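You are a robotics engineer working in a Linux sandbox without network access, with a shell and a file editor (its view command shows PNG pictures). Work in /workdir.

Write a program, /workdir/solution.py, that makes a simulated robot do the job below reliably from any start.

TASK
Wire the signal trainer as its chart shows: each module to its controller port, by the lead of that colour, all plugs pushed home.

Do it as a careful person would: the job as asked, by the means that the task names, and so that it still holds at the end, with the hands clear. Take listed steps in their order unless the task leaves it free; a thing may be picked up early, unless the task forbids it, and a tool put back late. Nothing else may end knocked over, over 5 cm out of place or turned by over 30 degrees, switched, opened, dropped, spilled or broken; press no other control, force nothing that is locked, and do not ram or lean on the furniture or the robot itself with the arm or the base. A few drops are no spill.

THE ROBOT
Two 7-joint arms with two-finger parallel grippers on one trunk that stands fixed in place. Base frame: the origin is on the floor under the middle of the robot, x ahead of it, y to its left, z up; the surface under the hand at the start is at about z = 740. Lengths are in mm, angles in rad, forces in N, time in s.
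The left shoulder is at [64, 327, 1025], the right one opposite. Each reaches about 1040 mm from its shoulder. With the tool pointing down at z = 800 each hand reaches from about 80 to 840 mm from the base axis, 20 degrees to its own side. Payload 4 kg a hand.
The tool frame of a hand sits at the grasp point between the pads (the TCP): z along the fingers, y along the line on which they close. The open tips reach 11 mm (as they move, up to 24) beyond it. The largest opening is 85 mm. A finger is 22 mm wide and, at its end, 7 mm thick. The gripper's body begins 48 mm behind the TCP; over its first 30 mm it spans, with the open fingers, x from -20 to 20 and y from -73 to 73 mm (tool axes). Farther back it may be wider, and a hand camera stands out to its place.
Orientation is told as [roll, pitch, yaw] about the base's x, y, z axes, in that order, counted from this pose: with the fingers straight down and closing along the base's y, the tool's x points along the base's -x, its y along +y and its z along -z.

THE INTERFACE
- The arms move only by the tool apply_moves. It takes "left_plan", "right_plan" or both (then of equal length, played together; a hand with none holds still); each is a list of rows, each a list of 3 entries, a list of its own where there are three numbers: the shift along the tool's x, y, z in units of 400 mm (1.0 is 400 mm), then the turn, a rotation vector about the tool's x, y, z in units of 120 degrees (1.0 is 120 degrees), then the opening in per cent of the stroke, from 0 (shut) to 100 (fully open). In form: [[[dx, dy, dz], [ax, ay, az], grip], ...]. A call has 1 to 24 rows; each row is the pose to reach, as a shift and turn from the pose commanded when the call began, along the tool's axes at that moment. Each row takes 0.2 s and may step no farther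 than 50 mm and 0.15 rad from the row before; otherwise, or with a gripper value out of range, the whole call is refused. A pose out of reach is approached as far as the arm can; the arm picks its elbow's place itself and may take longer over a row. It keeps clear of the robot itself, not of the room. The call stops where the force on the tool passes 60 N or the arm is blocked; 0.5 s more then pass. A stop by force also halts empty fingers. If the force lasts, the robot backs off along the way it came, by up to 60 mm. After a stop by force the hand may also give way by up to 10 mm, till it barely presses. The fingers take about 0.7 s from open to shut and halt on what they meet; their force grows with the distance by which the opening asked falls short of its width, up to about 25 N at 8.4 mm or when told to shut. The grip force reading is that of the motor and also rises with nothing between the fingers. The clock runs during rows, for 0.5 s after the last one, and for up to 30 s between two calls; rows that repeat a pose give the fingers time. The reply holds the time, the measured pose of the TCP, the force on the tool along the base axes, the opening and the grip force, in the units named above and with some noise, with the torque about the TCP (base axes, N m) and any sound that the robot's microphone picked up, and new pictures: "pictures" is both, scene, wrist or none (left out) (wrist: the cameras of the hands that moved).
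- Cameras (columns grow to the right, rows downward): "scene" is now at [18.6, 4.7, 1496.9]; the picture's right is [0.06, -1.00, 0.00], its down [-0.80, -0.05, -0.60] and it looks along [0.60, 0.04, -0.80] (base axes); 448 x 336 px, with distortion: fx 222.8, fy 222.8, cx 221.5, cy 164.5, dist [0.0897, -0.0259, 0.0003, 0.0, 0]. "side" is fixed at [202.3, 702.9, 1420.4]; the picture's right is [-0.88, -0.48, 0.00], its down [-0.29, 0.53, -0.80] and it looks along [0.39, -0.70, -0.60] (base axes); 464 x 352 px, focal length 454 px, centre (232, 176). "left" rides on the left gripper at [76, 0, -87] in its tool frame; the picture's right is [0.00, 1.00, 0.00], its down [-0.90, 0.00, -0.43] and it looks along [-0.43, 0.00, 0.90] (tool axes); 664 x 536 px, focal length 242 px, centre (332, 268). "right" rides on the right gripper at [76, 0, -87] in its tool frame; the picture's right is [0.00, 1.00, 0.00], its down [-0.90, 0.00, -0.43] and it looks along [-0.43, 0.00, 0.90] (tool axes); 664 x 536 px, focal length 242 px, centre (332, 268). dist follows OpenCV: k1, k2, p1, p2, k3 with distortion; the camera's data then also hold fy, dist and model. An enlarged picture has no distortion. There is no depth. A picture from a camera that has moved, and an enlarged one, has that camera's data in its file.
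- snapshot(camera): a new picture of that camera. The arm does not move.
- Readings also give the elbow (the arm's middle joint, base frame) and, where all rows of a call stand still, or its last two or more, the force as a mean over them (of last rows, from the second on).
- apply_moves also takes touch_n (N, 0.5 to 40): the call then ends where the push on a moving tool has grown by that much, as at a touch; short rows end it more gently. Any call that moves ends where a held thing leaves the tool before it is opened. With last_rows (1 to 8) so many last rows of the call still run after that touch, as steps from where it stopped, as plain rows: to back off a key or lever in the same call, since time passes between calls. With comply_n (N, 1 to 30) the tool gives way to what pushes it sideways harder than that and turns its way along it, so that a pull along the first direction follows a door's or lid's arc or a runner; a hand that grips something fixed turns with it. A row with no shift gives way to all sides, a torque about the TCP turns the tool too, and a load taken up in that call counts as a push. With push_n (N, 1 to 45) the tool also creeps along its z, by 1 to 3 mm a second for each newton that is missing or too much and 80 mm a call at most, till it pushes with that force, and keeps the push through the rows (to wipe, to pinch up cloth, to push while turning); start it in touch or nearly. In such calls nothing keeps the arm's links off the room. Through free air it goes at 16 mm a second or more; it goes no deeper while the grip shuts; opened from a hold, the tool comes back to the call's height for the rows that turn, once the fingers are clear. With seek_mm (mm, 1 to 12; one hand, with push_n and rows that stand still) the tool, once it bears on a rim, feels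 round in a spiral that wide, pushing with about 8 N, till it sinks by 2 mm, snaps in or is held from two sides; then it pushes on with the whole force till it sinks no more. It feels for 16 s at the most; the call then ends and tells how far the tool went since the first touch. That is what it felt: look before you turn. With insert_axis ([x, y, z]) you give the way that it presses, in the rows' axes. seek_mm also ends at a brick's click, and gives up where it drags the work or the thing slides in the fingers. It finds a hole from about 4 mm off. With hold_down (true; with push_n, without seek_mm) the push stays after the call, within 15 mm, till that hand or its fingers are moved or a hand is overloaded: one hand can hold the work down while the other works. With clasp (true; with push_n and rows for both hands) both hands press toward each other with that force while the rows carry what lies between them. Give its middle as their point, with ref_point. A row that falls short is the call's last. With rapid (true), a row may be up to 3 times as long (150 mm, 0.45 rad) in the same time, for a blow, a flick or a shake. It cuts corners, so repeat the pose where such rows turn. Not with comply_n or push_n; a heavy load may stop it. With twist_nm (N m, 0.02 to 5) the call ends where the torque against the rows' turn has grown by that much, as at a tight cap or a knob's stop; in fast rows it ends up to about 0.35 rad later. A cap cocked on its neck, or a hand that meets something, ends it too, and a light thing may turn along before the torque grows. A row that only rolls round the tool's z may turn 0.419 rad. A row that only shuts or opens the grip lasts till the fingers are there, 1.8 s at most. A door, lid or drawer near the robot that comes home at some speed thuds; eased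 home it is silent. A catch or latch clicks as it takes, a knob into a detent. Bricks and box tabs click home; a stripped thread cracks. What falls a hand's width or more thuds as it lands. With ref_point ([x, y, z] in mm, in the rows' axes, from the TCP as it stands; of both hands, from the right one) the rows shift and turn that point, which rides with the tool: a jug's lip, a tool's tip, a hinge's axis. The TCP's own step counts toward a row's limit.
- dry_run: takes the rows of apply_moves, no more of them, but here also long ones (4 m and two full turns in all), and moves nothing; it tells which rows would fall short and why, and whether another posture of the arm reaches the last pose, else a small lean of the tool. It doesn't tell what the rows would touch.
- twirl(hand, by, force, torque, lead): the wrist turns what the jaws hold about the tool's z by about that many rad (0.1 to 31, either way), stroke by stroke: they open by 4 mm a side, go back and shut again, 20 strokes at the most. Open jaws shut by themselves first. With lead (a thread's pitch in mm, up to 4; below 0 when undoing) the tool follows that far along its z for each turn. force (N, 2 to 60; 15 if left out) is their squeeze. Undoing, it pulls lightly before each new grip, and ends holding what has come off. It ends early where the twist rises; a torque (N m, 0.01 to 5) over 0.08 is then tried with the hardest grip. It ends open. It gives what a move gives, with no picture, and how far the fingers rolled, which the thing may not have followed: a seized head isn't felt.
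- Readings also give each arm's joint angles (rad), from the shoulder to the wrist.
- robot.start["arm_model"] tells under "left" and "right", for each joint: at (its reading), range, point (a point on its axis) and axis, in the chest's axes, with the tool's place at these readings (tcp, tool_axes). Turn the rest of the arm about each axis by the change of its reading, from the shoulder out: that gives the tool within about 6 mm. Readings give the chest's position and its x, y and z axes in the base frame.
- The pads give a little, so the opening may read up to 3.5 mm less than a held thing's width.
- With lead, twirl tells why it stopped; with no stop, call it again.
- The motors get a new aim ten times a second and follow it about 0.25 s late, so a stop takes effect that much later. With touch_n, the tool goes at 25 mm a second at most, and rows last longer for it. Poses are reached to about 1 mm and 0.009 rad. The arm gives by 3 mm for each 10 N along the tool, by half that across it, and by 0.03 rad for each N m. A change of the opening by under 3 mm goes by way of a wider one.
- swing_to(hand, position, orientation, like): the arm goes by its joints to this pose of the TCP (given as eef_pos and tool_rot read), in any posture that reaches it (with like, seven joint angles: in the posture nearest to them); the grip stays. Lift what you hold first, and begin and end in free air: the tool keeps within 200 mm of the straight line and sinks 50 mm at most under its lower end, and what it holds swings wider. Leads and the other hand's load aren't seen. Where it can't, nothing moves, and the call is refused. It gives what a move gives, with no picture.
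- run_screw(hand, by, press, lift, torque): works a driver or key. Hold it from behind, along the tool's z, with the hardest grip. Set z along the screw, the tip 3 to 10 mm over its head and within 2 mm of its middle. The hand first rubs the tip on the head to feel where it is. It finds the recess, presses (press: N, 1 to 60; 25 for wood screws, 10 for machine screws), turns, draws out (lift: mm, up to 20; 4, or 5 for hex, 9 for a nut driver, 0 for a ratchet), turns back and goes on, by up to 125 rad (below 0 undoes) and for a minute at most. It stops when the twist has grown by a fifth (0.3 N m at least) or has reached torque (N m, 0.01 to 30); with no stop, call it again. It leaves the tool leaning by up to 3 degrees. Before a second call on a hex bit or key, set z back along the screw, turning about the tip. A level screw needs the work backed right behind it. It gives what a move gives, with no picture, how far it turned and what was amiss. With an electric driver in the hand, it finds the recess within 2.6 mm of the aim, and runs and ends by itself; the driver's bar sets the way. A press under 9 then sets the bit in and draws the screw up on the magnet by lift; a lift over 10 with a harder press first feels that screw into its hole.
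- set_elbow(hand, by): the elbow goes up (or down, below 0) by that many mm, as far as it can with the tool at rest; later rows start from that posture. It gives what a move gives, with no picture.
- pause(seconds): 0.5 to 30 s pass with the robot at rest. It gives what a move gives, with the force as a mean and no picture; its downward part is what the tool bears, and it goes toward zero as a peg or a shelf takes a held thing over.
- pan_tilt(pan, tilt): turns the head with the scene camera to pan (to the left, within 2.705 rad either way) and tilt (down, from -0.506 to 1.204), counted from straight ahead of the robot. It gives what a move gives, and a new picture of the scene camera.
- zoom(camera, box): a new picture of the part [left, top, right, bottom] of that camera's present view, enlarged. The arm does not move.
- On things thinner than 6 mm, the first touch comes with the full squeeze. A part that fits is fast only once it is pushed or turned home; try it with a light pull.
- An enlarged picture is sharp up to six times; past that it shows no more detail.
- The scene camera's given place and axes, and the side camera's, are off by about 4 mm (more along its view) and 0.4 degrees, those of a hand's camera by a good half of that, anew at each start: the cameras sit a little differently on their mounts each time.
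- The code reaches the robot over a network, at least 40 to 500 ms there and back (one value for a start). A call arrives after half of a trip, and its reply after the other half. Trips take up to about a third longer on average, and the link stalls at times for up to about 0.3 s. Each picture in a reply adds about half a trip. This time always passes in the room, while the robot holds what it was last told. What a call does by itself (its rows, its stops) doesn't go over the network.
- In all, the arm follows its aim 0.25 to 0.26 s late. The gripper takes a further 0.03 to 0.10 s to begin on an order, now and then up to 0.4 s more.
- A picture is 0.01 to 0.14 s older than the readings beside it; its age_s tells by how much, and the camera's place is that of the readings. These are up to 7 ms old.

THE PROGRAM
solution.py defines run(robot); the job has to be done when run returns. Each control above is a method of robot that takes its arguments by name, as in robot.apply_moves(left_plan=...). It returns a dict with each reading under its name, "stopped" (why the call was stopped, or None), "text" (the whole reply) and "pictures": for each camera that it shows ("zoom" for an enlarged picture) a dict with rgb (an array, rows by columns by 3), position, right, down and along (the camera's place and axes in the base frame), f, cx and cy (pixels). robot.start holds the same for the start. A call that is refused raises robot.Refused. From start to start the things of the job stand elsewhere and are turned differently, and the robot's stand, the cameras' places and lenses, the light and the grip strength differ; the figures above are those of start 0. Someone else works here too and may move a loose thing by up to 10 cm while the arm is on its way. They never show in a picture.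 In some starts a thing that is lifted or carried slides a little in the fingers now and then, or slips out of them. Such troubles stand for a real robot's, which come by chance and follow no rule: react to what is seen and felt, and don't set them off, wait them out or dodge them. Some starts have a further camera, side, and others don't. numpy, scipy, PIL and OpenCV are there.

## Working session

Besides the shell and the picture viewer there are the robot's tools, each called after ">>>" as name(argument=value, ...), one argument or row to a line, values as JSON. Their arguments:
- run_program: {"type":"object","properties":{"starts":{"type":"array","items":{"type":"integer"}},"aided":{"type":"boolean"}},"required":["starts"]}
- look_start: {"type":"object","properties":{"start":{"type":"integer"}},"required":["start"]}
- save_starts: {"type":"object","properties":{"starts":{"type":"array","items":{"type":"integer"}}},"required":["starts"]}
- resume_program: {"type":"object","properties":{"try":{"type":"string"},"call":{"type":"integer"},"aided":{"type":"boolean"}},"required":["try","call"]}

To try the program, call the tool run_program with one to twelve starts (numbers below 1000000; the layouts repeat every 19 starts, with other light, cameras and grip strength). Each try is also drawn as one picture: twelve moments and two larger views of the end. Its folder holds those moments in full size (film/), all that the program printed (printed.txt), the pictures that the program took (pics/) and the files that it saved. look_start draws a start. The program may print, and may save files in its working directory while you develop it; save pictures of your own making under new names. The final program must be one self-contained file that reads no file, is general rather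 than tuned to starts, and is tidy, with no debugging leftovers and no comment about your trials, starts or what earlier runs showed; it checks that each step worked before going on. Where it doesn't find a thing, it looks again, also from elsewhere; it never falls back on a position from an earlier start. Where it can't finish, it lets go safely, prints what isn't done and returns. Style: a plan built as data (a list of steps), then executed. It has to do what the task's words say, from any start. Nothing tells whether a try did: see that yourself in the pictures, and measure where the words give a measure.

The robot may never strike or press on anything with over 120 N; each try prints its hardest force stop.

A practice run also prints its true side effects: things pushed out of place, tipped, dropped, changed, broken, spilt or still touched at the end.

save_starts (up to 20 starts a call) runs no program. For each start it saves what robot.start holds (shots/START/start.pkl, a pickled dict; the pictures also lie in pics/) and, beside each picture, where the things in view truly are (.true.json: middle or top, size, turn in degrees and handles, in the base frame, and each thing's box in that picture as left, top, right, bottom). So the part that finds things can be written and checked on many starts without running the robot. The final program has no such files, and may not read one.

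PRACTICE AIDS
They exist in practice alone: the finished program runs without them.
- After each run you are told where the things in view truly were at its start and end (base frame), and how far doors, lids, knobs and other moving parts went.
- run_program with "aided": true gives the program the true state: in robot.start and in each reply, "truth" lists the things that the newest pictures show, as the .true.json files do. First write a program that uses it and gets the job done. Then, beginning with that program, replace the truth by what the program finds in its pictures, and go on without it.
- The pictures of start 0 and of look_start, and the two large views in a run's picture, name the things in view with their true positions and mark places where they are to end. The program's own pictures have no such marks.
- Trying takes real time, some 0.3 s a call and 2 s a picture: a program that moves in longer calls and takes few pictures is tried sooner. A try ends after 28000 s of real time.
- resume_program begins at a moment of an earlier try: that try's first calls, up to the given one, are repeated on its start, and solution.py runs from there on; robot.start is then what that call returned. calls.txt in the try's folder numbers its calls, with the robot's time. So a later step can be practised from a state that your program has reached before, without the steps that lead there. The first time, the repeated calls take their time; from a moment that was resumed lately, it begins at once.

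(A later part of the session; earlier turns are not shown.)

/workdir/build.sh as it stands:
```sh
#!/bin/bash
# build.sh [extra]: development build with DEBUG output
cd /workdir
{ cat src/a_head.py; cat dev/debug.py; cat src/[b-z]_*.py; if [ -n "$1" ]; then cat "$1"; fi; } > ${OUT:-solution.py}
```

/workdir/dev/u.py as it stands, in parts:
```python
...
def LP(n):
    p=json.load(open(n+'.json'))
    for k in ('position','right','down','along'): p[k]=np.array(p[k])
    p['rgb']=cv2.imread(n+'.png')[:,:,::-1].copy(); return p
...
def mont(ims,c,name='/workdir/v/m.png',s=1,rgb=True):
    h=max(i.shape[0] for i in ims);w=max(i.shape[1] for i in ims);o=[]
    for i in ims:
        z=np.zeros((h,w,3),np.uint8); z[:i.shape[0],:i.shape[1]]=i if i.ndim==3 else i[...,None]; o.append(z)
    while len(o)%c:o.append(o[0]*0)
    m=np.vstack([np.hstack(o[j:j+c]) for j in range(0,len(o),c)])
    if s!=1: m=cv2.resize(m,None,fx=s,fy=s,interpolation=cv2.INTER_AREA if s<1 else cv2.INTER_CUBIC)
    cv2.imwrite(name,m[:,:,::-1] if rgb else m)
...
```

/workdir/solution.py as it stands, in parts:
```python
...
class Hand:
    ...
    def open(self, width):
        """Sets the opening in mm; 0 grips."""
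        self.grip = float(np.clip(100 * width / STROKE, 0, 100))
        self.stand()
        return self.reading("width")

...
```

View /workdir/v/m.png

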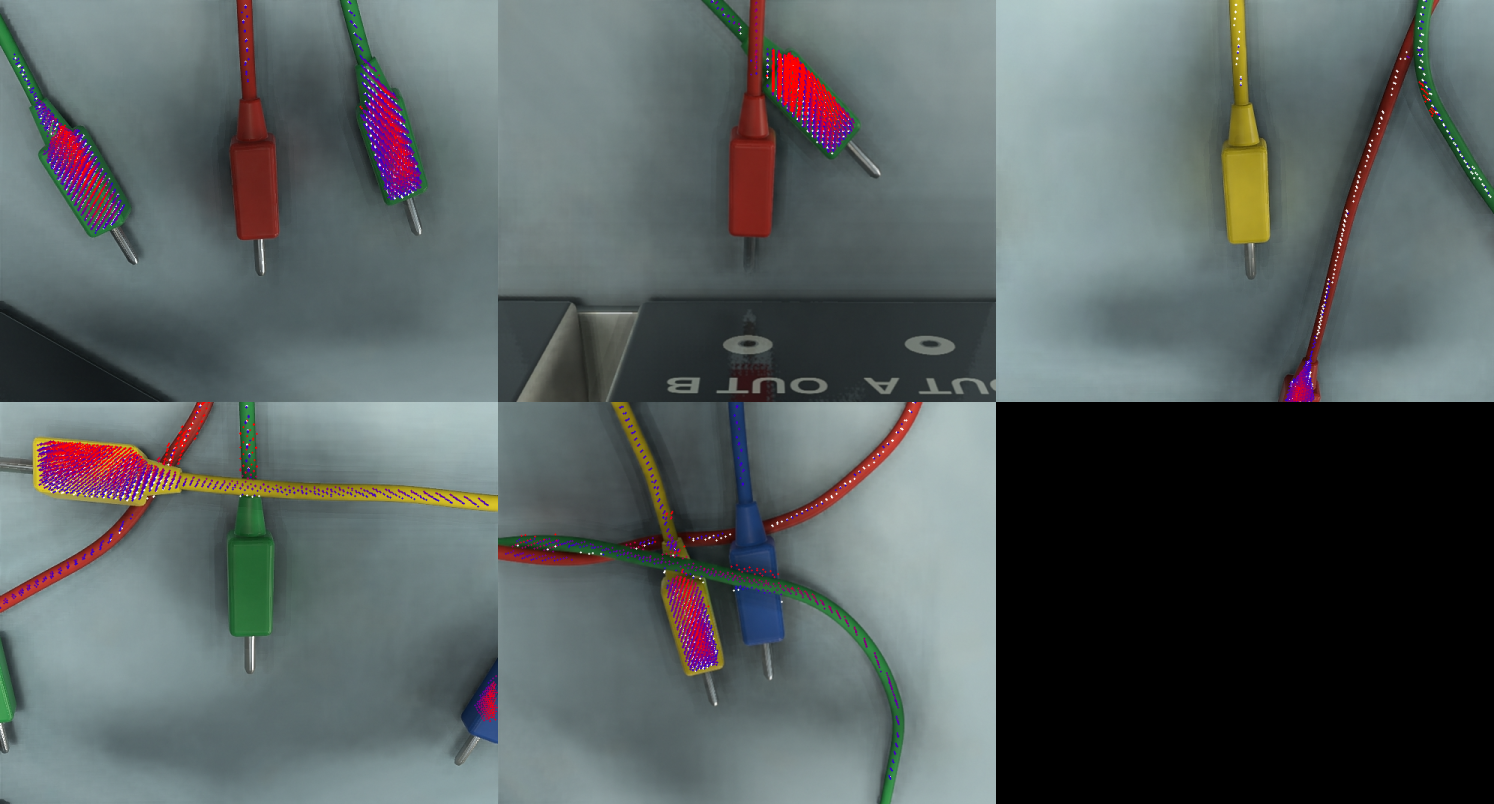

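```bash
cd /workdir && ./build.sh && ./py -c "import ast;ast.parse(open('solution.py').read())"
```

```text
(no output)
```

>>> run_program(
  starts=[0,1,5,14],
  aided=true,
)

```text
start 0: the program ran to its end; ended at 885 s after 492 calls; force stops 0; side effects: none; picture: runs/009_start0/film.png
truly, at the start (base frame, mm): blue lead middle [419.0, 191.0, 743.0]; blue plug middle [511.0, 250.0, 746.0], turned -81.0 degrees; blue plug middle [525.0, 161.0, 746.0], turned -81.0 degrees; green lead middle [470.0, 5.0, 746.0]; green plug middle [535.0, 78.0, 747.0], turned -76.0 degrees; green plug middle [592.0, -2.0, 746.0], turned -74.0 degrees; red lead middle [464.0, 7.0, 743.0]; red plug middle [569.0, 41.0, 746.0], turned -97.0 degrees; red plug middle [558.0, -48.0, 746.0], turned -96.0 degrees; yellow lead middle [454.0, -194.0, 743.0]; yellow plug middle [545.0, -134.0, 746.0], turned -81.0 degrees; yellow plug middle [560.0, -223.0, 746.0], turned -81.0 degrees
truly, at the end (base frame, mm): blue lead middle [609.0, -98.0, 780.0]; blue plug middle [638.0, 38.0, 785.0], turned -89.0 degrees; blue plug middle [638.0, -200.0, 785.0], turned -62.0 degrees; green lead middle [612.0, 246.0, 783.0]; green plug middle [638.0, 340.0, 785.0], turned -78.0 degrees; green plug middle [637.0, 103.0, 785.0], turned -91.0 degrees; red lead middle [540.0, -62.0, 767.0]; red plug middle [638.0, -14.0, 785.0], turned -90.0 degrees; red plug middle [638.0, -110.0, 785.0], turned -90.0 degrees; yellow lead middle [555.0, 220.0, 771.0]; yellow plug middle [638.0, 250.0, 785.0], turned 90.0 degrees; yellow plug middle [638.0, 154.0, 785.0], turned -90.0 degrees; folded orange t-shirt middle [573.0, 678.0, 769.0], turned -89.0 degrees; folded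 orange t-shirt middle [580.0, 681.0, 749.0], turned -91.0 degrees; turret middle [650.0, -600.0, 775.0], turned -90.0 degrees
8 seated

start 1: the program ran to its end; ended at 921 s after 442 calls; force stops 0; side effects: none; picture: runs/009_start1/film.png
truly, at the start (base frame, mm): blue lead middle [291.0, 358.0, 743.0]; blue plug middle [400.0, 356.0, 746.0], turned -115.0 degrees; blue plug middle [362.0, 275.0, 746.0], turned -115.0 degrees; green lead middle [266.0, 144.0, 743.0]; green plug middle [365.0, 192.0, 746.0], turned -88.0 degrees; green plug middle [368.0, 102.0, 746.0], turned -88.0 degrees; red lead middle [352.0, -5.0, 743.0]; red plug middle [453.0, 37.0, 746.0], turned -92.0 degrees; red plug middle [451.0, -53.0, 746.0], turned -92.0 degrees; yellow lead middle [335.0, -97.0, 743.0]; yellow plug middle [445.0, -104.0, 746.0], turned -117.0 degrees; yellow plug middle [403.0, -184.0, 746.0], turned -117.0 degrees; folded orange t-shirt middle [424.0, 678.0, 769.0], turned -89.0 degrees; folded orange t-shirt middle [431.0, 681.0, 749.0], turned -91.0 degrees
truly, at the end (base frame, mm): blue lead middle [430.0, -81.0, 778.0]; blue plug middle [488.0, 37.0, 785.0], turned -88.0 degrees; blue plug middle [488.0, -199.0, 785.0], turned -92.0 degrees; green lead middle [411.0, 222.0, 766.0]; green plug middle [488.0, 340.0, 785.0], turned -90.0 degrees; green plug middle [488.0, 102.0, 785.0], turned -90.0 degrees; red lead middle [405.0, -93.0, 766.0]; red plug middle [488.0, -14.0, 785.0], turned -90.0 degrees; red plug middle [488.0, -110.0, 785.0], turned -89.0 degrees; yellow lead middle [391.0, 202.0, 763.0]; yellow plug middle [488.0, 250.0, 785.0], turned -90.0 degrees; yellow plug middle [488.0, 154.0, 785.0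], turned -90.0 degrees; folded orange t-shirt middle [424.0, 678.0, 769.0], turned -89.0 degrees; turret middle [500.0, -600.0, 775.0], turned -90.0 degrees; folded orange t-shirt middle [431.0, 681.0, 749.0], turned -91.0 degrees; elbow housing middle [600.0, -597.0, 785.0], turned -90.0 degrees
8 seated

start 5: the program ran to its end; ended at 835 s after 431 calls; force stops 0; side effects: none; picture: runs/009_start5/film.png
truly, at the start (base frame, mm): blue lead middle [342.0, 272.0, 743.0]; blue plug middle [408.0, 359.0, 746.0], turned -61.0 degrees; blue plug middle [451.0, 281.0, 746.0], turned -61.0 degrees; green lead middle [323.0, 128.0, 743.0]; green plug middle [419.0, 182.0, 746.0], turned -85.0 degrees; green plug middle [427.0, 92.0, 746.0], turned -85.0 degrees; red lead middle [256.0, 34.0, 743.0]; red plug middle [365.0, 47.0, 746.0], turned -108.0 degrees; red plug middle [338.0, -39.0, 746.0], turned -108.0 degrees; yellow lead middle [343.0, -229.0, 743.0]; yellow plug middle [445.0, -188.0, 746.0], turned -92.0 degrees; yellow plug middle [442.0, -278.0, 746.0], turned -92.0 degrees; folded orange t-shirt middle [424.0, 678.0, 769.0], turned -89.0 degrees
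truly, at the end (base frame, mm): blue lead middle [409.0, -79.0, 772.0]; blue plug middle [488.0, 38.0, 785.0], turned -90.0 degrees; blue plug middle [488.0, -200.0, 785.0], turned -91.0 degrees; green lead middle [411.0, 221.0, 767.0]; green plug middle [488.0, 340.0, 785.0], turned -90.0 degrees; green plug middle [488.0, 102.0, 785.0], turned -90.0 degrees; red lead middle [391.0, -62.0, 763.0]; red plug middle [488.0, -14.0, 785.0], turned -90.0 degrees; red plug middle [488.0, -110.0, 784.0], turned -90.0 degrees; yellow lead middle [391.0, 200.0, 763.0]; yellow plug middle [488.0, 250.0, 784.0], turned -90.0 degrees; yellow plug middle [488.0, 154.0, 785.0], turned -90.0 degrees; folded orange t-shirt middle [424.0, 678.0, 769.0], turned -89.0 degrees; turret middle [500.0, -600.0, 775.0], turned -90.0 degrees; folded orange t-shirt middle [431.0, 681.0, 749.0], turned -91.0 degrees; elbow housing middle [600.0, -597.0, 785.0], turned -90.0 degrees
8 seated

start 14: the program ran to its end; ended at 778 s after 464 calls; force stops 0; side effects: none; picture: runs/009_start14/film.png
truly, at the start (base frame, mm): blue lead middle [387.0, 283.0, 743.0]; blue plug middle [493.0, 311.0, 746.0], turned -100.0 degrees; blue plug middle [478.0, 222.0, 746.0], turned -100.0 degrees; green lead middle [370.0, 55.0, 743.0]; green plug middle [479.0, 66.0, 746.0], turned -109.0 degrees; green plug middle [451.0, -20.0, 746.0], turned -109.0 degrees; red lead middle [330.0, -101.0, 743.0]; red plug middle [440.0, -97.0, 746.0], turned -112.0 degrees; red plug middle [406.0, -180.0, 746.0], turned -112.0 degrees; yellow lead middle [394.0, -310.0, 743.0]; yellow plug middle [481.0, -243.0, 746.0], turned -77.0 degrees; yellow plug middle [502.0, -331.0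, 746.0], turned -77.0 degrees
truly, at the end (base frame, mm): blue lead middle [460.0, -178.0, 772.0]; blue plug middle [538.0, -62.0, 785.0], turned -89.0 degrees; blue plug middle [538.0, -300.0, 785.0], turned -91.0 degrees; green lead middle [461.0, 122.0, 766.0]; green plug middle [538.0, 240.0, 785.0], turned -90.0 degrees; green plug middle [538.0, 2.0, 785.0], turned -91.0 degrees; red lead middle [441.0, -162.0, 763.0]; red plug middle [538.0, -114.0, 785.0], turned -90.0 degrees; red plug middle [538.0, -210.0, 785.0], turned -90.0 degrees; yellow lead middle [441.0, 101.0, 763.0]; yellow plug middle [538.0, 150.0, 785.0], turned -90.0 degrees; yellow plug middle [538.0, 54.0, 785.0], turned -90.0 degrees; folded orange t-shirt middle [473.0, 578.0, 769.0], turned -89.0 degrees; folded orange t-shirt middle [480.0, 581.0, 749.0], turned -91.0 degrees; turret middle [550.0, -700.0, 775.0], turned -90.0 degrees; elbow housing middle [650.0, -697.0, 785.0], turned -90.0 degrees
8 seated
```

```bash
cd /workdir; cp solution.py dev/v009.py; grep -v "^  # \(eased\|saved\|aim\|ring score\|read\|eye\)" runs/009_start0/log.txt | cut -c1-230 | head -150
```

```text
  # rings 19 0.92
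  # split swing [57. 47. 34. 25. 18. 13. 12. 12. 16. 21. 29.]
  # split swing [57. 55. 50. 45. 42. 40. 39. 39. 40. 42. 45.]
  # split swing [29. 22. 17. 13. 11. 10. 11. 14. 18. 24. 32.]
  # split swing [29. 28. 27. 26. 26. 26. 26. 27. 27. 28. 29.]
  # split swing [30. 27. 25. 24. 23. 23. 24. 25. 26. 29. 32.]
  # split swing [32. 38. 38. 31. 29. 33. 36. 39. 42. 47. 62.]
  # split swing [ 61.  39.  25.  29.  47.  77. 106. 141. 177. 216. 247.]
  # split swing [247. 228. 201. 178. 145. 101.  69.  44.  35.  41.  57.]
  # split swing [57. 50. 40. 32. 26. 22. 20. 20. 21. 24. 29.]
  # split swing [29. 20. 13.  8.  5.  3.  4.  8. 13. 21. 32.]
  # split swing [29. 27. 26. 25. 25. 25. 25. 26. 26. 28. 29.]
  # split swing [30. 26. 24. 22. 21. 21. 21. 23. 25. 28. 32.]
  # calibrated 58 0.36 (Trainer(middle=array([649.89,  71.11, 784.55]), yaw=np.float64(0.0007482187010081122), offsets=array([-269.67, -179.85,  -83.94,  -32.  ,   31.97,   83.95,  179.89,  269.88]), labels=['VALVE', 'LAMP', 'OUT 
  # split swing [ 61.  24.   8.  18.  34.  66. 111. 151. 188. 221. 247.]
  # survey {'red': [(80, -28, -6), (90, -118, -6)], 'yellow': [(90, -294, 6), (105, -205, 6)], 'green': [(56, -72, 12), (114, 8, 12)], 'blue': [(124, 93, 12), (138, 182, 12)]} seated []
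  # plan [('green', np.False_, 64), ('yellow', np.False_, 334), ('blue', np.False_, 169), ('red', np.True_, 11)]
  # ===== Step(colour='green', socket='IN B', mate='BUTTON') 95.2
  # survey {'red': [(80, -28, -6), (90, -118, -6)], 'yellow': [(90, -294, 6), (105, -205, 6)], 'green': [(56, -72, 12), (114, 8, 12)], 'blue': [(124, 93, 12), (138, 182, 12)]} seated []
  # measured [589.67  -1.2  745.83] [ 2.3 -0.2 16.5] [1.0, 1.0, 0.83]
  # truth err [-0.41  1.37 -0.16] None yaw 0.5 tilt 90 0.2
  # grasp left 1.0 24.0 -4 0.2
  # gripped 12.7 [ 0.52 -0.57  0.42] [ 0.55 -0.37  0.49]
  # held [-4.48  0.   22.03] [-4.06  0.65 22.19] tip shift [ 0.21  0.61 -1.01] 1.0 ring [ 0.   -0.16  0.15]
  # truth err [ 0.82  0.97 -0.34] [ 1.21  0.32 -0.18] yaw 0.0 tilt 90 2.5
  # entered [ 4.2  -0.19  0.44] [-0.6   0.08  0.83]
  # pushed [ 9.2  -0.29  0.24] [-4.04  0.64  1.15] []
  # pushed [11.6  -0.29  0.64] [-9.57  1.58  2.99] []
    ### 150.6 apply_moves ['heard: snap']
  # pushed [15.7  -0.39  0.44] [-10.29   1.34   3.15] ['heard: snap']
  # pushed [15.7  -0.39  0.44] [-10.36   1.35   2.91] ['heard: snap']
  # pushed [15.7  -0.39  0.34] [-10.27   1.83   2.7 ] ['heard: snap']
  # pushed [15.7  -0.39  0.44] [-12.62   1.76   3.47] ['heard: snap']
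  # pushed [15.8  -0.39  0.44] [-12.35   2.1    3.76] ['heard: snap']
  # pushed [15.8  -0.39  0.44] [-12.18   2.09   3.83] ['heard: snap']
  # ===== Step(colour='green', socket='BUTTON', mate='IN B') 169.6
  # survey {'red': [(80, -28, -6), (90, -118, -6)], 'yellow': [(90, -294, 6), (105, -205, 6)], 'green': [(66, 22, -48)], 'blue': [(123, 92, 6), (138, 182, 12)]} seated ['IN B']
  # measured [585.02  91.64 746.84] [-29.9   0.1 -48.7] [0.86, 0.86, 0.68]
  # truth err [ 1.34  0.14 -1.17] None yaw 0.3 tilt 90 -0.1
  # rest [ 90.   250.     6.35] 57.33864928680285 50.24937810560445
  # set aside left 3.6 9.6 [-23.43  24.23  18.35]
  # gripped 2.7 [0.84 0.68 0.25] [-0.08 -0.01  0.26]
  # ===== Step(colour='green', socket='BUTTON', mate='IN B') 219.5
  # survey {'red': [(80, -28, -6), (90, -118, -6)], 'yellow': [(90, -294, 6), (105, -205, 6)], 'green': [(83, 205, 102)], 'blue': [(123, 93, 12), (138, 182, 12)]} seated ['IN B']
  # measured [564.31 274.04 748.26] [ -2.7   1.2 105.4] [0.9, 0.9, 0.78]
  # truth err [-1.22 -1.03  0.22] None yaw 0.4 tilt 90 -1.2
  # rest [ 90.   250.     6.35] 57.33864928680285 50.24937810560445
  # set aside left 12.7 23.7 [-6.29 11.55 18.35]
  # gripped 13.0 [ 0.3  -0.14  0.25] [-0.17 -0.07  0.15]
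  # ===== Step(colour='green', socket='BUTTON', mate='IN B') 270.8
  # survey {'red': [(80, -28, -6), (90, -118, -6)], 'yellow': [(90, -294, 6), (105, -205, 6)], 'green': [(84, 237, 114)], 'blue': [(123, 93, 12), (138, 182, 12)]} seated ['IN B']
  # measured [564.48 306.41 745.76] [ -0.4   1.1 114.6] [0.89, 0.89, 0.82]
  # truth err [-1.35 -0.77 -0.27] None yaw -13.4 tilt 90 -1.1
  # grasp left 1.0 24.0 0 0.2
  # gripped 13.6 [-0.64 -0.01  0.45] [0.12 0.04 0.86]
  # held [ 0.66 -0.   20.55] [ 0.34  0.88 19.06] tip shift [0.53 0.86 1.73] 0.79 ring [ 0.   -0.01  0.07]
  # truth err [-1.08  0.81  0.92] [-1.08 -0.06 -0.37] yaw -16.2 tilt 91 -6.7
  # entered [ 3.08  0.11 -0.13] [-2.06  1.59 -1.72]
  # pushed [ 7.48  0.01 -0.03] [-4.44  2.4  -0.48] []
  # pushed [11.78  0.01  0.07] [-8.2   1.98  0.68] []
    ### 327.6 apply_moves ['heard: snap']
  # pushed [13.68  0.11 -0.03] [-11.82   2.05   2.31] ['heard: snap']
  # pushed [13.68  0.11  0.07] [-14.45   2.15   2.8 ] ['heard: snap']
  # pushed [13.78  0.01  0.07] [-16.76   2.13   3.62] ['heard: snap']
  # ===== Step(colour='blue', socket='OUT A', mate='VALVE') 344.8
  # survey {'red': [(80, -28, -6), (90, -118, -6)], 'yellow': [(90, -294, 6), (105, -205, 6)], 'blue': [(123, 93, 12), (138, 182, 12)]} seated ['IN B', 'BUTTON']
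  # measured [509.38 250.93 745.7 ] [-0.4 -1.   8.6] [1.0, 1.0, 0.84]
  # truth err [ 0.36  1.23 -0.27] None yaw -0.4 tilt 90 1.0
  # grasp left 1.0 24.0 -4 0.2
  # gripped 12.7 [ 0.29 -0.45 -0.16] [0.03 0.2  0.56]
  # held [-3.96  0.   21.62] [-4.91  0.85 22.03] tip shift [-1.08  0.81 -0.3 ] 1.0 ring [-0.    0.08  0.22]
  # truth err [ 1.71  1.17 -0.3 ] [ 0.7   0.33 -0.14] yaw -0.3 tilt 89 1.5
  # entered [ 2.09 -0.16 -0.59] [-5.8   1.64  2.58]
  # pushed [ 8.39 -0.26  0.21] [-5.29  1.1   3.27] []
  # pushed [12.49 -0.06  0.41] [-7.99  2.54  3.52] []
    ### 399.4 apply_moves ['heard: snap']
  # pushed [14.59 -0.36  0.31] [-10.33   3.06   4.24] ['heard: snap']
  # pushed [14.59 -0.26  0.31] [-10.21   1.75   4.05] ['heard: snap']
  # pushed [14.59 -0.26  0.31] [-12.31   2.2    5.05] ['heard: snap']
  # pushed [14.69 -0.26  0.31] [-11.66   2.39   4.71] ['heard: snap']
  # pushed [14.69 -0.26  0.31] [-13.89   2.84   5.25] ['heard: snap']
  # pushed [14.69 -0.26  0.31] [-15.81   3.17   5.75] ['heard: snap']
  # ===== Step(colour='blue', socket='VALVE', mate='OUT A') 416.2
  # survey {'red': [(90, -118, -6), (78, -28, 0)], 'yellow': [(90, -294, 6), (105, -205, 6)], 'blue': [(111, 80, 60)]} seated ['IN B', 'BUTTON', 'OUT A']
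  # measured [538.8  149.33 746.64] [17.5  0.5 59.5] [1.0, 1.0, 0.83]
  # truth err [ 0.81  2.06 -1.38] None yaw -179.5 tilt 90 -0.5
  # grasp right 1.0 24.0 -4 0.2
  # gripped 12.7 [-0.06  0.36 -0.1 ] [-0.36  0.2   0.58]
  # held [-3.84 -0.   20.15] [-1.46  1.08 20.01] tip shift [ 2.38  1.09 -0.13] 0.88 ring [ 0.   -0.28 -0.38]
  # truth err [-0.38  0.71  0.28] [ 1.98 -0.35  0.63] yaw -28.7 tilt 91 0.1
  # entered [ 3.26 -0.95  0.66] [-1.23  1.58  0.26]
  # pushed [7.86 0.15 0.86] [-2.71  2.16  0.33] []
  # pushed [11.56  0.25  0.86] [-9.06  1.82  4.72] []
    ### 476.5 apply_moves ['heard: snap']
  # pushed [15.46  0.15  0.76] [-7.95  1.25  4.24] ['heard: snap']
  # pushed [16.26 -0.25  0.86] [-9.59  1.45  4.36] ['heard: snap']
  # pushed [16.26 -0.25  0.86] [-9.49  1.48  4.62] ['heard: snap']
  # pushed [16.26 -0.25  0.86] [-10.64   1.14   4.86] ['heard: snap']
  # pushed [16.36 -0.25  0.96] [-12.54   1.4    4.11] ['heard: snap']
  # pushed [16.36 -0.25  0.96] [-12.31   1.36   3.84] ['heard: snap']
  # ===== Step(colour='yellow', socket='IN A', mate='SENSOR') 492.8
  # survey {'red': [(80, -28, -6), (90, -118, -6)], 'yellow': [(90, -294, 6), (105, -205, 6)]} seated ['IN B', 'BUTTON', 'OUT A', 'VALVE']
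  # measured [ 557.53 -222.08  746.09] [ 1.4 -0.9  9.6] [0.98, 0.98, 0.82]
  # truth err [-0.49  1.25  0.12] None yaw 0.6 tilt 90 0.9
  # grasp right 1.0 24.0 -4 0.2
  # gripped 12.8 [ 0.1   0.49 -0.15] [ 0.2  -0.09  0.48]
  # PIC 542.5 [('right', array([ 101., -239.,  430.]))] [('yellow', [160.0, -232.0, 91.0], 76.0, 5), ('yellow', [90.0, -239.0, 410.0], -90.0, 89)]
  # landing [130.   -76.05   6.35] 33.06055050963308
  # PIC 549.6 [('right', array([ 60., -75., 427.]))] [('yellow', [136.0, -123.0, 90.0], 84.0, 8), ('yellow', [50.0, -75.0, 406.0], -90.0, 89)]
  # PIC 553.1 [('right', array([ 60., -78., 315.]))] [('yellow', [50.0, -78.0, 295.0], -90.0, 89)]
  # PIC 557.1 [('right', array([140., -75., 168.]))] [('yellow', [130.0, -75.0, 148.0], -90.0, 89)]
  # held [-4.07 -0.   21.04] [-3.52  0.84 21.74] tip shift [0.46 0.75 0.21] 0.99 ring [-0.    0.05 -0.62]
  # truth err [-0.21  0.97 -0.71] [0.19 0.13 0.06] yaw -0.6 tilt 89 1.0
  # entered [ 3.46 -0.14  0.81] [-2.08  0.21  0.46]
  # pushed [8.06 0.06 0.71] [-5.67 -1.33  2.  ] []
    ### 576.2 apply_moves ['heard: snap']
  # pushed [12.56 -0.04  0.81] [-8.95 -1.99  2.72] ['heard: snap']
  # pushed [14.26 -0.14  0.71] [-10.92  -2.65   4.  ] ['heard: snap']
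  # pushed [14.26 -0.04  0.71] [-12.35  -4.57   4.56] ['heard: snap']
  # pushed [14.26 -0.04  0.71] [-12.24  -4.58   4.47] ['heard: snap']
  # pushed [14.36 -0.04  0.71] [-12.57  -3.61   3.18] ['heard: snap']
  # pushed [14.36 -0.04  0.71] [-12.9   -3.77   3.29] ['heard: snap']
  # pushed [14.36 -0.04  0.71] [-14.78  -4.21   3.59] ['heard: snap']
  # ===== Step(colour='yellow', socket='SENSOR', mate='IN A') 600.0
  # survey {'red': [(80, -28, -6), (91, -118, -6)], 'yellow': [(113, -67, -54)]} seated ['IN B', 'BUTTON', 'OUT A', 'VALVE', 'IN A']
  # measured [537.35   4.47 746.93] [ 40.9  -0.4 -53.4] [1.0, 1.0, 0.82]
  # truth err [ 1.55 -0.14 -1.06] None yaw -180.4 tilt 91 0.4
  # grasp left 1.0 24.0 -4 0.2
  # gripped 15.7 [-0.15  0.05 -0.1 ] [ 0.01 -0.42  0.9 ]
  # held [-3.85 -0.   20.22] [-5.12  1.5  20.06] tip shift [0.72 2.57 5.83] 0.62 ring [ 0.   -0.25  0.17]
  # truth err [ 1.57  1.34 -1.09] [ 0.41 -0.24 -1.06] yaw -178.6 tilt 91 -13.1
  # entered [ 2.91  1.26 -0.88] [-3.14  1.4   0.89]
  # pushed [ 8.41  2.06 -0.88] [-3.68  1.91  1.07] []
  # pushed [11.21  1.86 -0.68] [-10.56   3.15   3.07] []
    ### 658.9 apply_moves ['heard: snap']
  # pushed [15.31  1.96 -0.78] [-8.31  2.7   2.63] ['heard: snap']
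  # pushed [15.31  1.96 -0.78] [-10.86   2.77   3.45] ['heard: snap']
  # pushed [15.41  1.86 -0.68] [-13.28   3.73   4.11] ['heard: snap']
  # pushed [15.41  1.86 -0.68] [-13.07   3.7    4.23] ['heard: snap']
  # pushed [15.41  1.86 -0.68] [-13.31   3.77   4.27] ['heard: snap']
  # pushed [15.51  1.96 -0.68] [-14.65   3.17   4.61] ['heard: snap']
  # ===== Step(colour='red', socket='OUT B', mate='LAMP') 678.1
  # survey {'red': [(80, -28, -6), (90, -118, -6)]} seated ['IN B', 'BUTTON', 'OUT A', 'VALVE', 'IN A', 'SENSOR']
  # measured [567.16  42.21 746.14] [ 2.2 -1.  -6.5] [0.98, 0.98, 0.81]
  # truth err [0.15 0.98 0.17] None yaw 0.5 tilt 90 1.0
  # grasp left 1.0 24.0 -4 0.2
  # gripped 12.8 [-1.03 -0.07 -0.16] [0.41 0.09 1.34]
  # held [-5.23 -0.   21.32] [-4.81  0.76 21.39] tip shift [ 0.27  0.73 -0.71] 1.0 ring [-0.    0.   -0.12]
  # truth err [-0.16  1.41 -0.71] [ 0.24  0.66 -0.61] yaw 0.2 tilt 89 1.7
  # entered [2.05 0.48 0.21] [-2.73  0.38  1.36]
```

View /workdir/runs/009_start0/film.png

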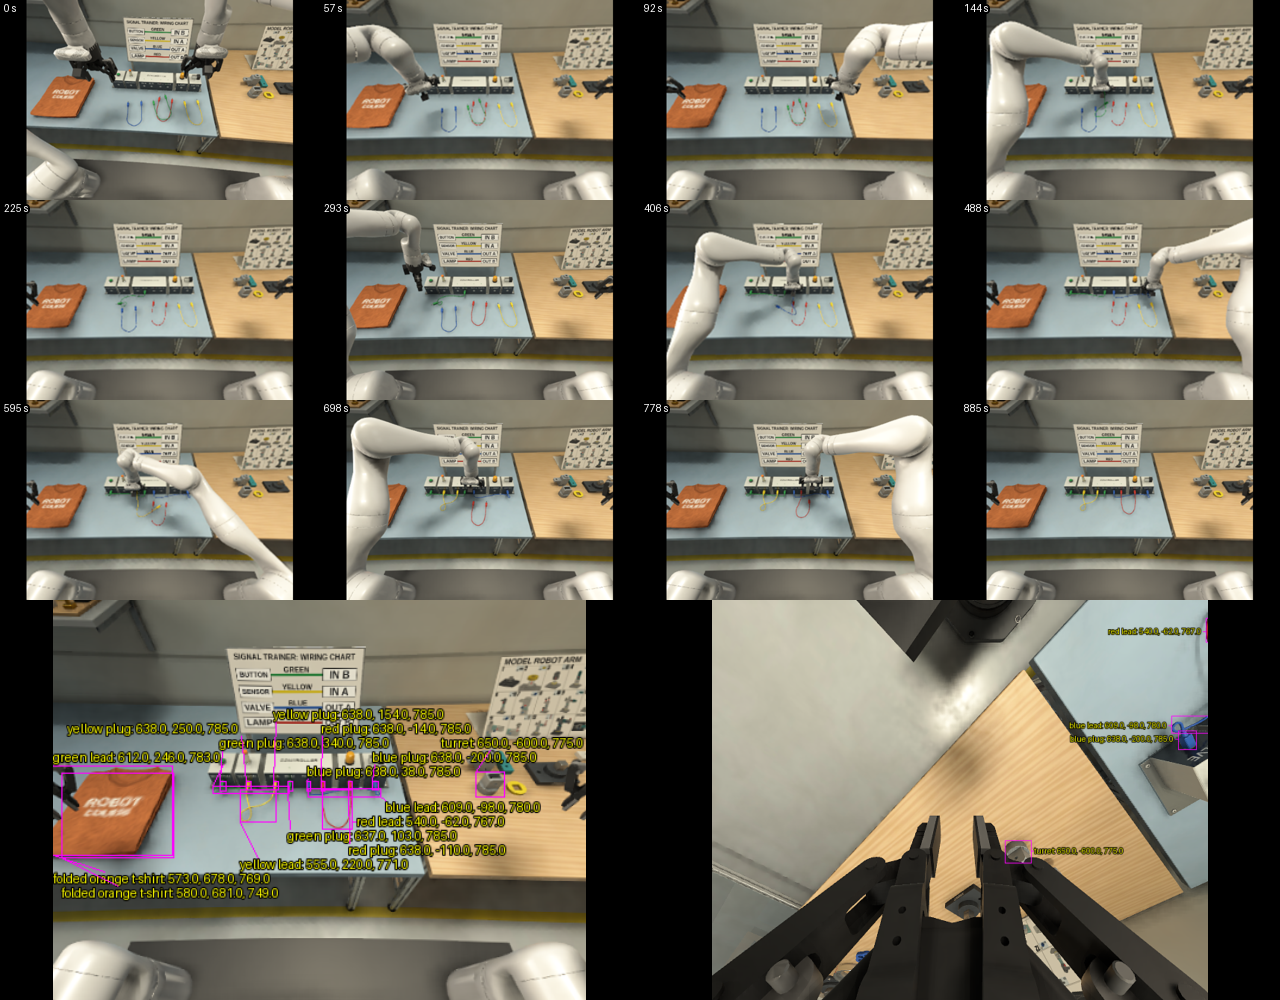

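```bash
cd /workdir && cat > dev/last.py <<'E'
from u import *
import sys
# last two head zooms of each run, merged, cropped
ims=[]
for d in sys.argv[1:]:
    ns=[n for n in sorted(glob.glob(d+'/pics/*_zoom.json'),key=lambda n:int(os.path.basename(n).split('_')[0])) if json.load(open(n))['position'][2]>1400]
    ps=[LP(n[:-5]) for n in ns[-2:]]
    ims+= [p['rgb'][20:290] for p in ps]
mont(ims,4,s=0.88)
E
./py dev/last.py runs/009_*; for s in 1 5 14; do echo "== $s"; grep "=====\|TROUBLE\|failed\|set aside\|sought\|landing\|touched\|###.*\(stop\|short\|pop\|thud\|reach\)" runs/009_start$s/log.txt | cut -c1-200 | sed 's/Step(colour=//'; done; tail -32 runs/009_start0/log.txt | grep -v "pushed\|eased" | cut -c1-200
```

```text
== 1
  # ===== 'red', socket='OUT B', mate='LAMP') 125.4
  # ===== 'red', socket='LAMP', mate='OUT B') 216.8
    ### 279.8 apply_moves ['the right tool went since the first touch: [12.9, -0.4, 1.5]', 'heard: snap', 'stopped in row 3 (right hand): it sank and bears again, or is held from two sides; the comman
  # sought [14.1  -0.3   2.08] [-6.99 -0.99  1.83] ['heard: snap']
  # ===== 'green', socket='IN B', mate='BUTTON') 309.6
  # ===== 'green', socket='BUTTON', mate='IN B') 397.9
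    ### 437.1 apply_moves ["stopped in row 10 (left hand): the force on the tool changed by as much as was asked; the commanded pose now lies on the row's line, as far along as t"]
  # touched [-0.74 -1.31 -0.46]
  # ===== 'blue', socket='OUT A', mate='VALVE') 485.6
  # landing [160.    47.87   6.35] 60.108235708594876
    ### 571.0 apply_moves ['the left tool went since the first touch: [12.7, 0.2, 1.2]', 'heard: snap', 'stopped in row 3 (left hand): it sank and bears again, or is held from two sides; the commanded
  # sought [14.12  0.39  1.48] [-6.92  0.37  1.76] ['heard: snap']
  # ===== 'blue', socket='VALVE', mate='OUT A') 601.0
    ### 668.1 apply_moves ['the left tool went since the first touch: [13.4, 0.4, 2.1]', 'heard: snap', 'stopped in row 3 (left hand): it sank and bears again, or is held from two sides; the commanded
  # sought [15.15  0.16  2.32] [-7.06  1.36  1.72] ['heard: snap']
  # ===== 'yellow', socket='IN A', mate='SENSOR') 697.1
  # landing [190.   163.99   6.35] 54.147945482723536
    ### 795.5 apply_moves ['the right tool went since the first touch: [6.4, 0.3, 0.8]', 'heard: snap', 'stopped in row 3 (right hand): it sank and bears again, or is held from two sides; the commande
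  # sought [15.26  1.15  1.27] [-6.34  0.17  1.71] ['heard: snap']
  # ===== 'yellow', socket='SENSOR', mate='IN A') 820.1
== 5
  # ===== 'red', socket='OUT B', mate='LAMP') 122.0
    ### 182.3 apply_moves ['the right tool went since the first touch: [9.1, 0.1, 2.0]', 'stopped in row 3 (right hand): it sank and bears again, or is held from two sides; the commanded pose is now t
  # sought [10.91  0.02  2.84] [-7.6  -0.64  3.76] []
  # ===== 'red', socket='LAMP', mate='OUT B') 209.5
  # ===== 'green', socket='IN B', mate='BUTTON') 289.6
  # ===== 'green', socket='BUTTON', mate='IN B') 369.0
    ### 426.2 apply_moves ['the left tool went since the first touch: [12.8, 0.1, 1.4]', 'heard: snap', 'stopped in row 3 (left hand): it sank and bears again, or is held from two sides; the commanded
  # sought [14.57 -0.03  1.6 ] [-7.18 -0.15  2.42] ['heard: snap']
  # ===== 'blue', socket='OUT A', mate='VALVE') 451.8
  # landing [ 220.   -192.05    6.35] 53.74011537017761
  # ===== 'blue', socket='VALVE', mate='OUT A') 560.6
    ### 621.8 apply_moves ['the right tool went since the first touch: [12.5, -0.3, 1.2]', 'heard: snap', 'stopped in row 3 (right hand): it sank and bears again, or is held from two sides; the comman
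  # sought [12.71 -0.16  2.26] [-7.51 -0.22  1.71] ['heard: snap']
  # ===== 'yellow', socket='IN A', mate='SENSOR') 644.1
  # landing [190.   163.91   6.35] 54.589376255824725
  # ===== 'yellow', socket='SENSOR', mate='IN A') 753.1
== 14
  # ===== 'green', socket='IN B', mate='BUTTON') 89.0
  # ===== 'green', socket='BUTTON', mate='IN B') 162.1
    ### 194.1 apply_moves ["stopped in row 10 (left hand): the force on the tool changed by as much as was asked; the commanded pose now lies on the row's line, as far along as t"]
  # touched [-0.87  0.6  -0.03]
  # ===== 'red', socket='OUT B', mate='LAMP') 236.7
    ### 281.4 apply_moves ['the right tool went since the first touch: [12.8, -1.0, 2.2]', 'heard: snap', 'stopped in row 3 (right hand): it sank and bears again, or is held from two sides; the comman
  # sought [13.99 -0.52  3.19] [-8.62 -0.92  2.4 ] ['heard: snap']
  # ===== 'red', socket='LAMP', mate='OUT B') 305.8
  # ===== 'blue', socket='OUT A', mate='VALVE') 378.2
    ### 406.8 apply_moves ["stopped in row 10 (left hand): the force on the tool changed by as much as was asked; the commanded pose now lies on the row's line, as far along as t"]
  # touched [-1.25  0.33  0.03]
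  # landing [ 220.   -192.14    6.35] 47.80167361086848
    ### 458.7 apply_moves ['the left tool went since the first touch: [13.1, 1.4, 1.6]', 'heard: snap', 'stopped in row 3 (left hand): it sank and bears again, or is held from two sides; the commanded
  # sought [14.52  0.88  1.45] [-7.25  1.71  3.39] ['heard: snap']
  # ===== 'blue', socket='VALVE', mate='OUT A') 482.4
  # set aside right 12.7 23.7 [ 1.19 -4.64 18.35]
    ### 517.9 apply_moves ["stopped in row 9 (right hand): the force on the tool changed by as much as was asked; the commanded pose now lies on the row's line, as far along as t"]
  # touched [-0.58  1.3   0.34]
  # ===== 'blue', socket='VALVE', mate='OUT A') 534.3
  # ===== 'yellow', socket='IN A', mate='SENSOR') 601.4
  # landing [190.   163.89   6.35] 51.478150704935004
  # ===== 'yellow', socket='SENSOR', mate='IN A') 694.2
  # ===== Step(colour='red', socket='LAMP', mate='OUT B') 755.8
  # survey {'red': [(65, -141, 0)]} seated ['IN B', 'BUTTON', 'OUT A', 'VALVE', 'IN A', 'SENSOR', 'OUT B']
  # measured [580.4  -69.32 747.7 ] [19.5  1.2  0.7] [1.0, 1.0, 0.83]
  # truth err [-0.6   0.71 -0.35] None yaw -0.3 tilt 90 -1.2
  # saved 10 {'red': 1450, 'yellow': 0, 'green': 0, 'blue': 522}
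  # rest [  90.   -200.      6.35] 0.04286977372052566 68.0
  # set aside right 12.7 23.7 [-8.49  0.65 18.35]
  # gripped 14.3 [ 0.5  -0.73  0.05] [0.04 0.26 0.81]
  # ===== Step(colour='red', socket='LAMP', mate='OUT B') 807.1
  # survey {'red': [(84, -201, -30)]} seated ['IN B', 'BUTTON', 'OUT A', 'VALVE', 'IN A', 'SENSOR', 'OUT B']
  # measured [ 563.14 -128.28  746.76] [  2.9  -1.7 -28.1] [1.0, 1.0, 0.83]
  # truth err [-1.1   1.78  0.82] None yaw -0.1 tilt 90 1.7
  # saved 11 {'red': 44, 'yellow': 0, 'green': 0, 'blue': 252}
  # grasp right 1.0 24.0 -4 0.2
  # gripped 12.9 [-1.02 -0.49  1.07] [-0.03 -0.1   0.06]
  # ring score 0.94023436
  # held [-4.42  0.   22.15] [-5.96  0.67 23.57] tip shift [-1.55  0.53  1.37] 1.0 ring [ 0.   -0.48 -0.39]
  # truth err [-0.15  1.08  0.06] [-1.94  0.41  1.13] yaw -0.0 tilt 88 0.3
  # aim [-3.45  0.37  0.53]
  # entered [-0.15 -0.13  0.83] [-9.91 -1.1   4.73]
    ### 861.8 apply_moves ['the right tool went since the first touch: [12.7, -0.3, 1.8]', 'heard: snap', 'stopped in row 3 (right hand): it sank and bears again, or is held from two sides; the comman
  # sought [12.55 -0.33  2.73] [-8.56 -0.55  2.11] ['heard: snap']
  # survey {} seated ['IN B', 'BUTTON', 'OUT A', 'VALVE', 'IN A', 'SENSOR', 'OUT B', 'LAMP']
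```

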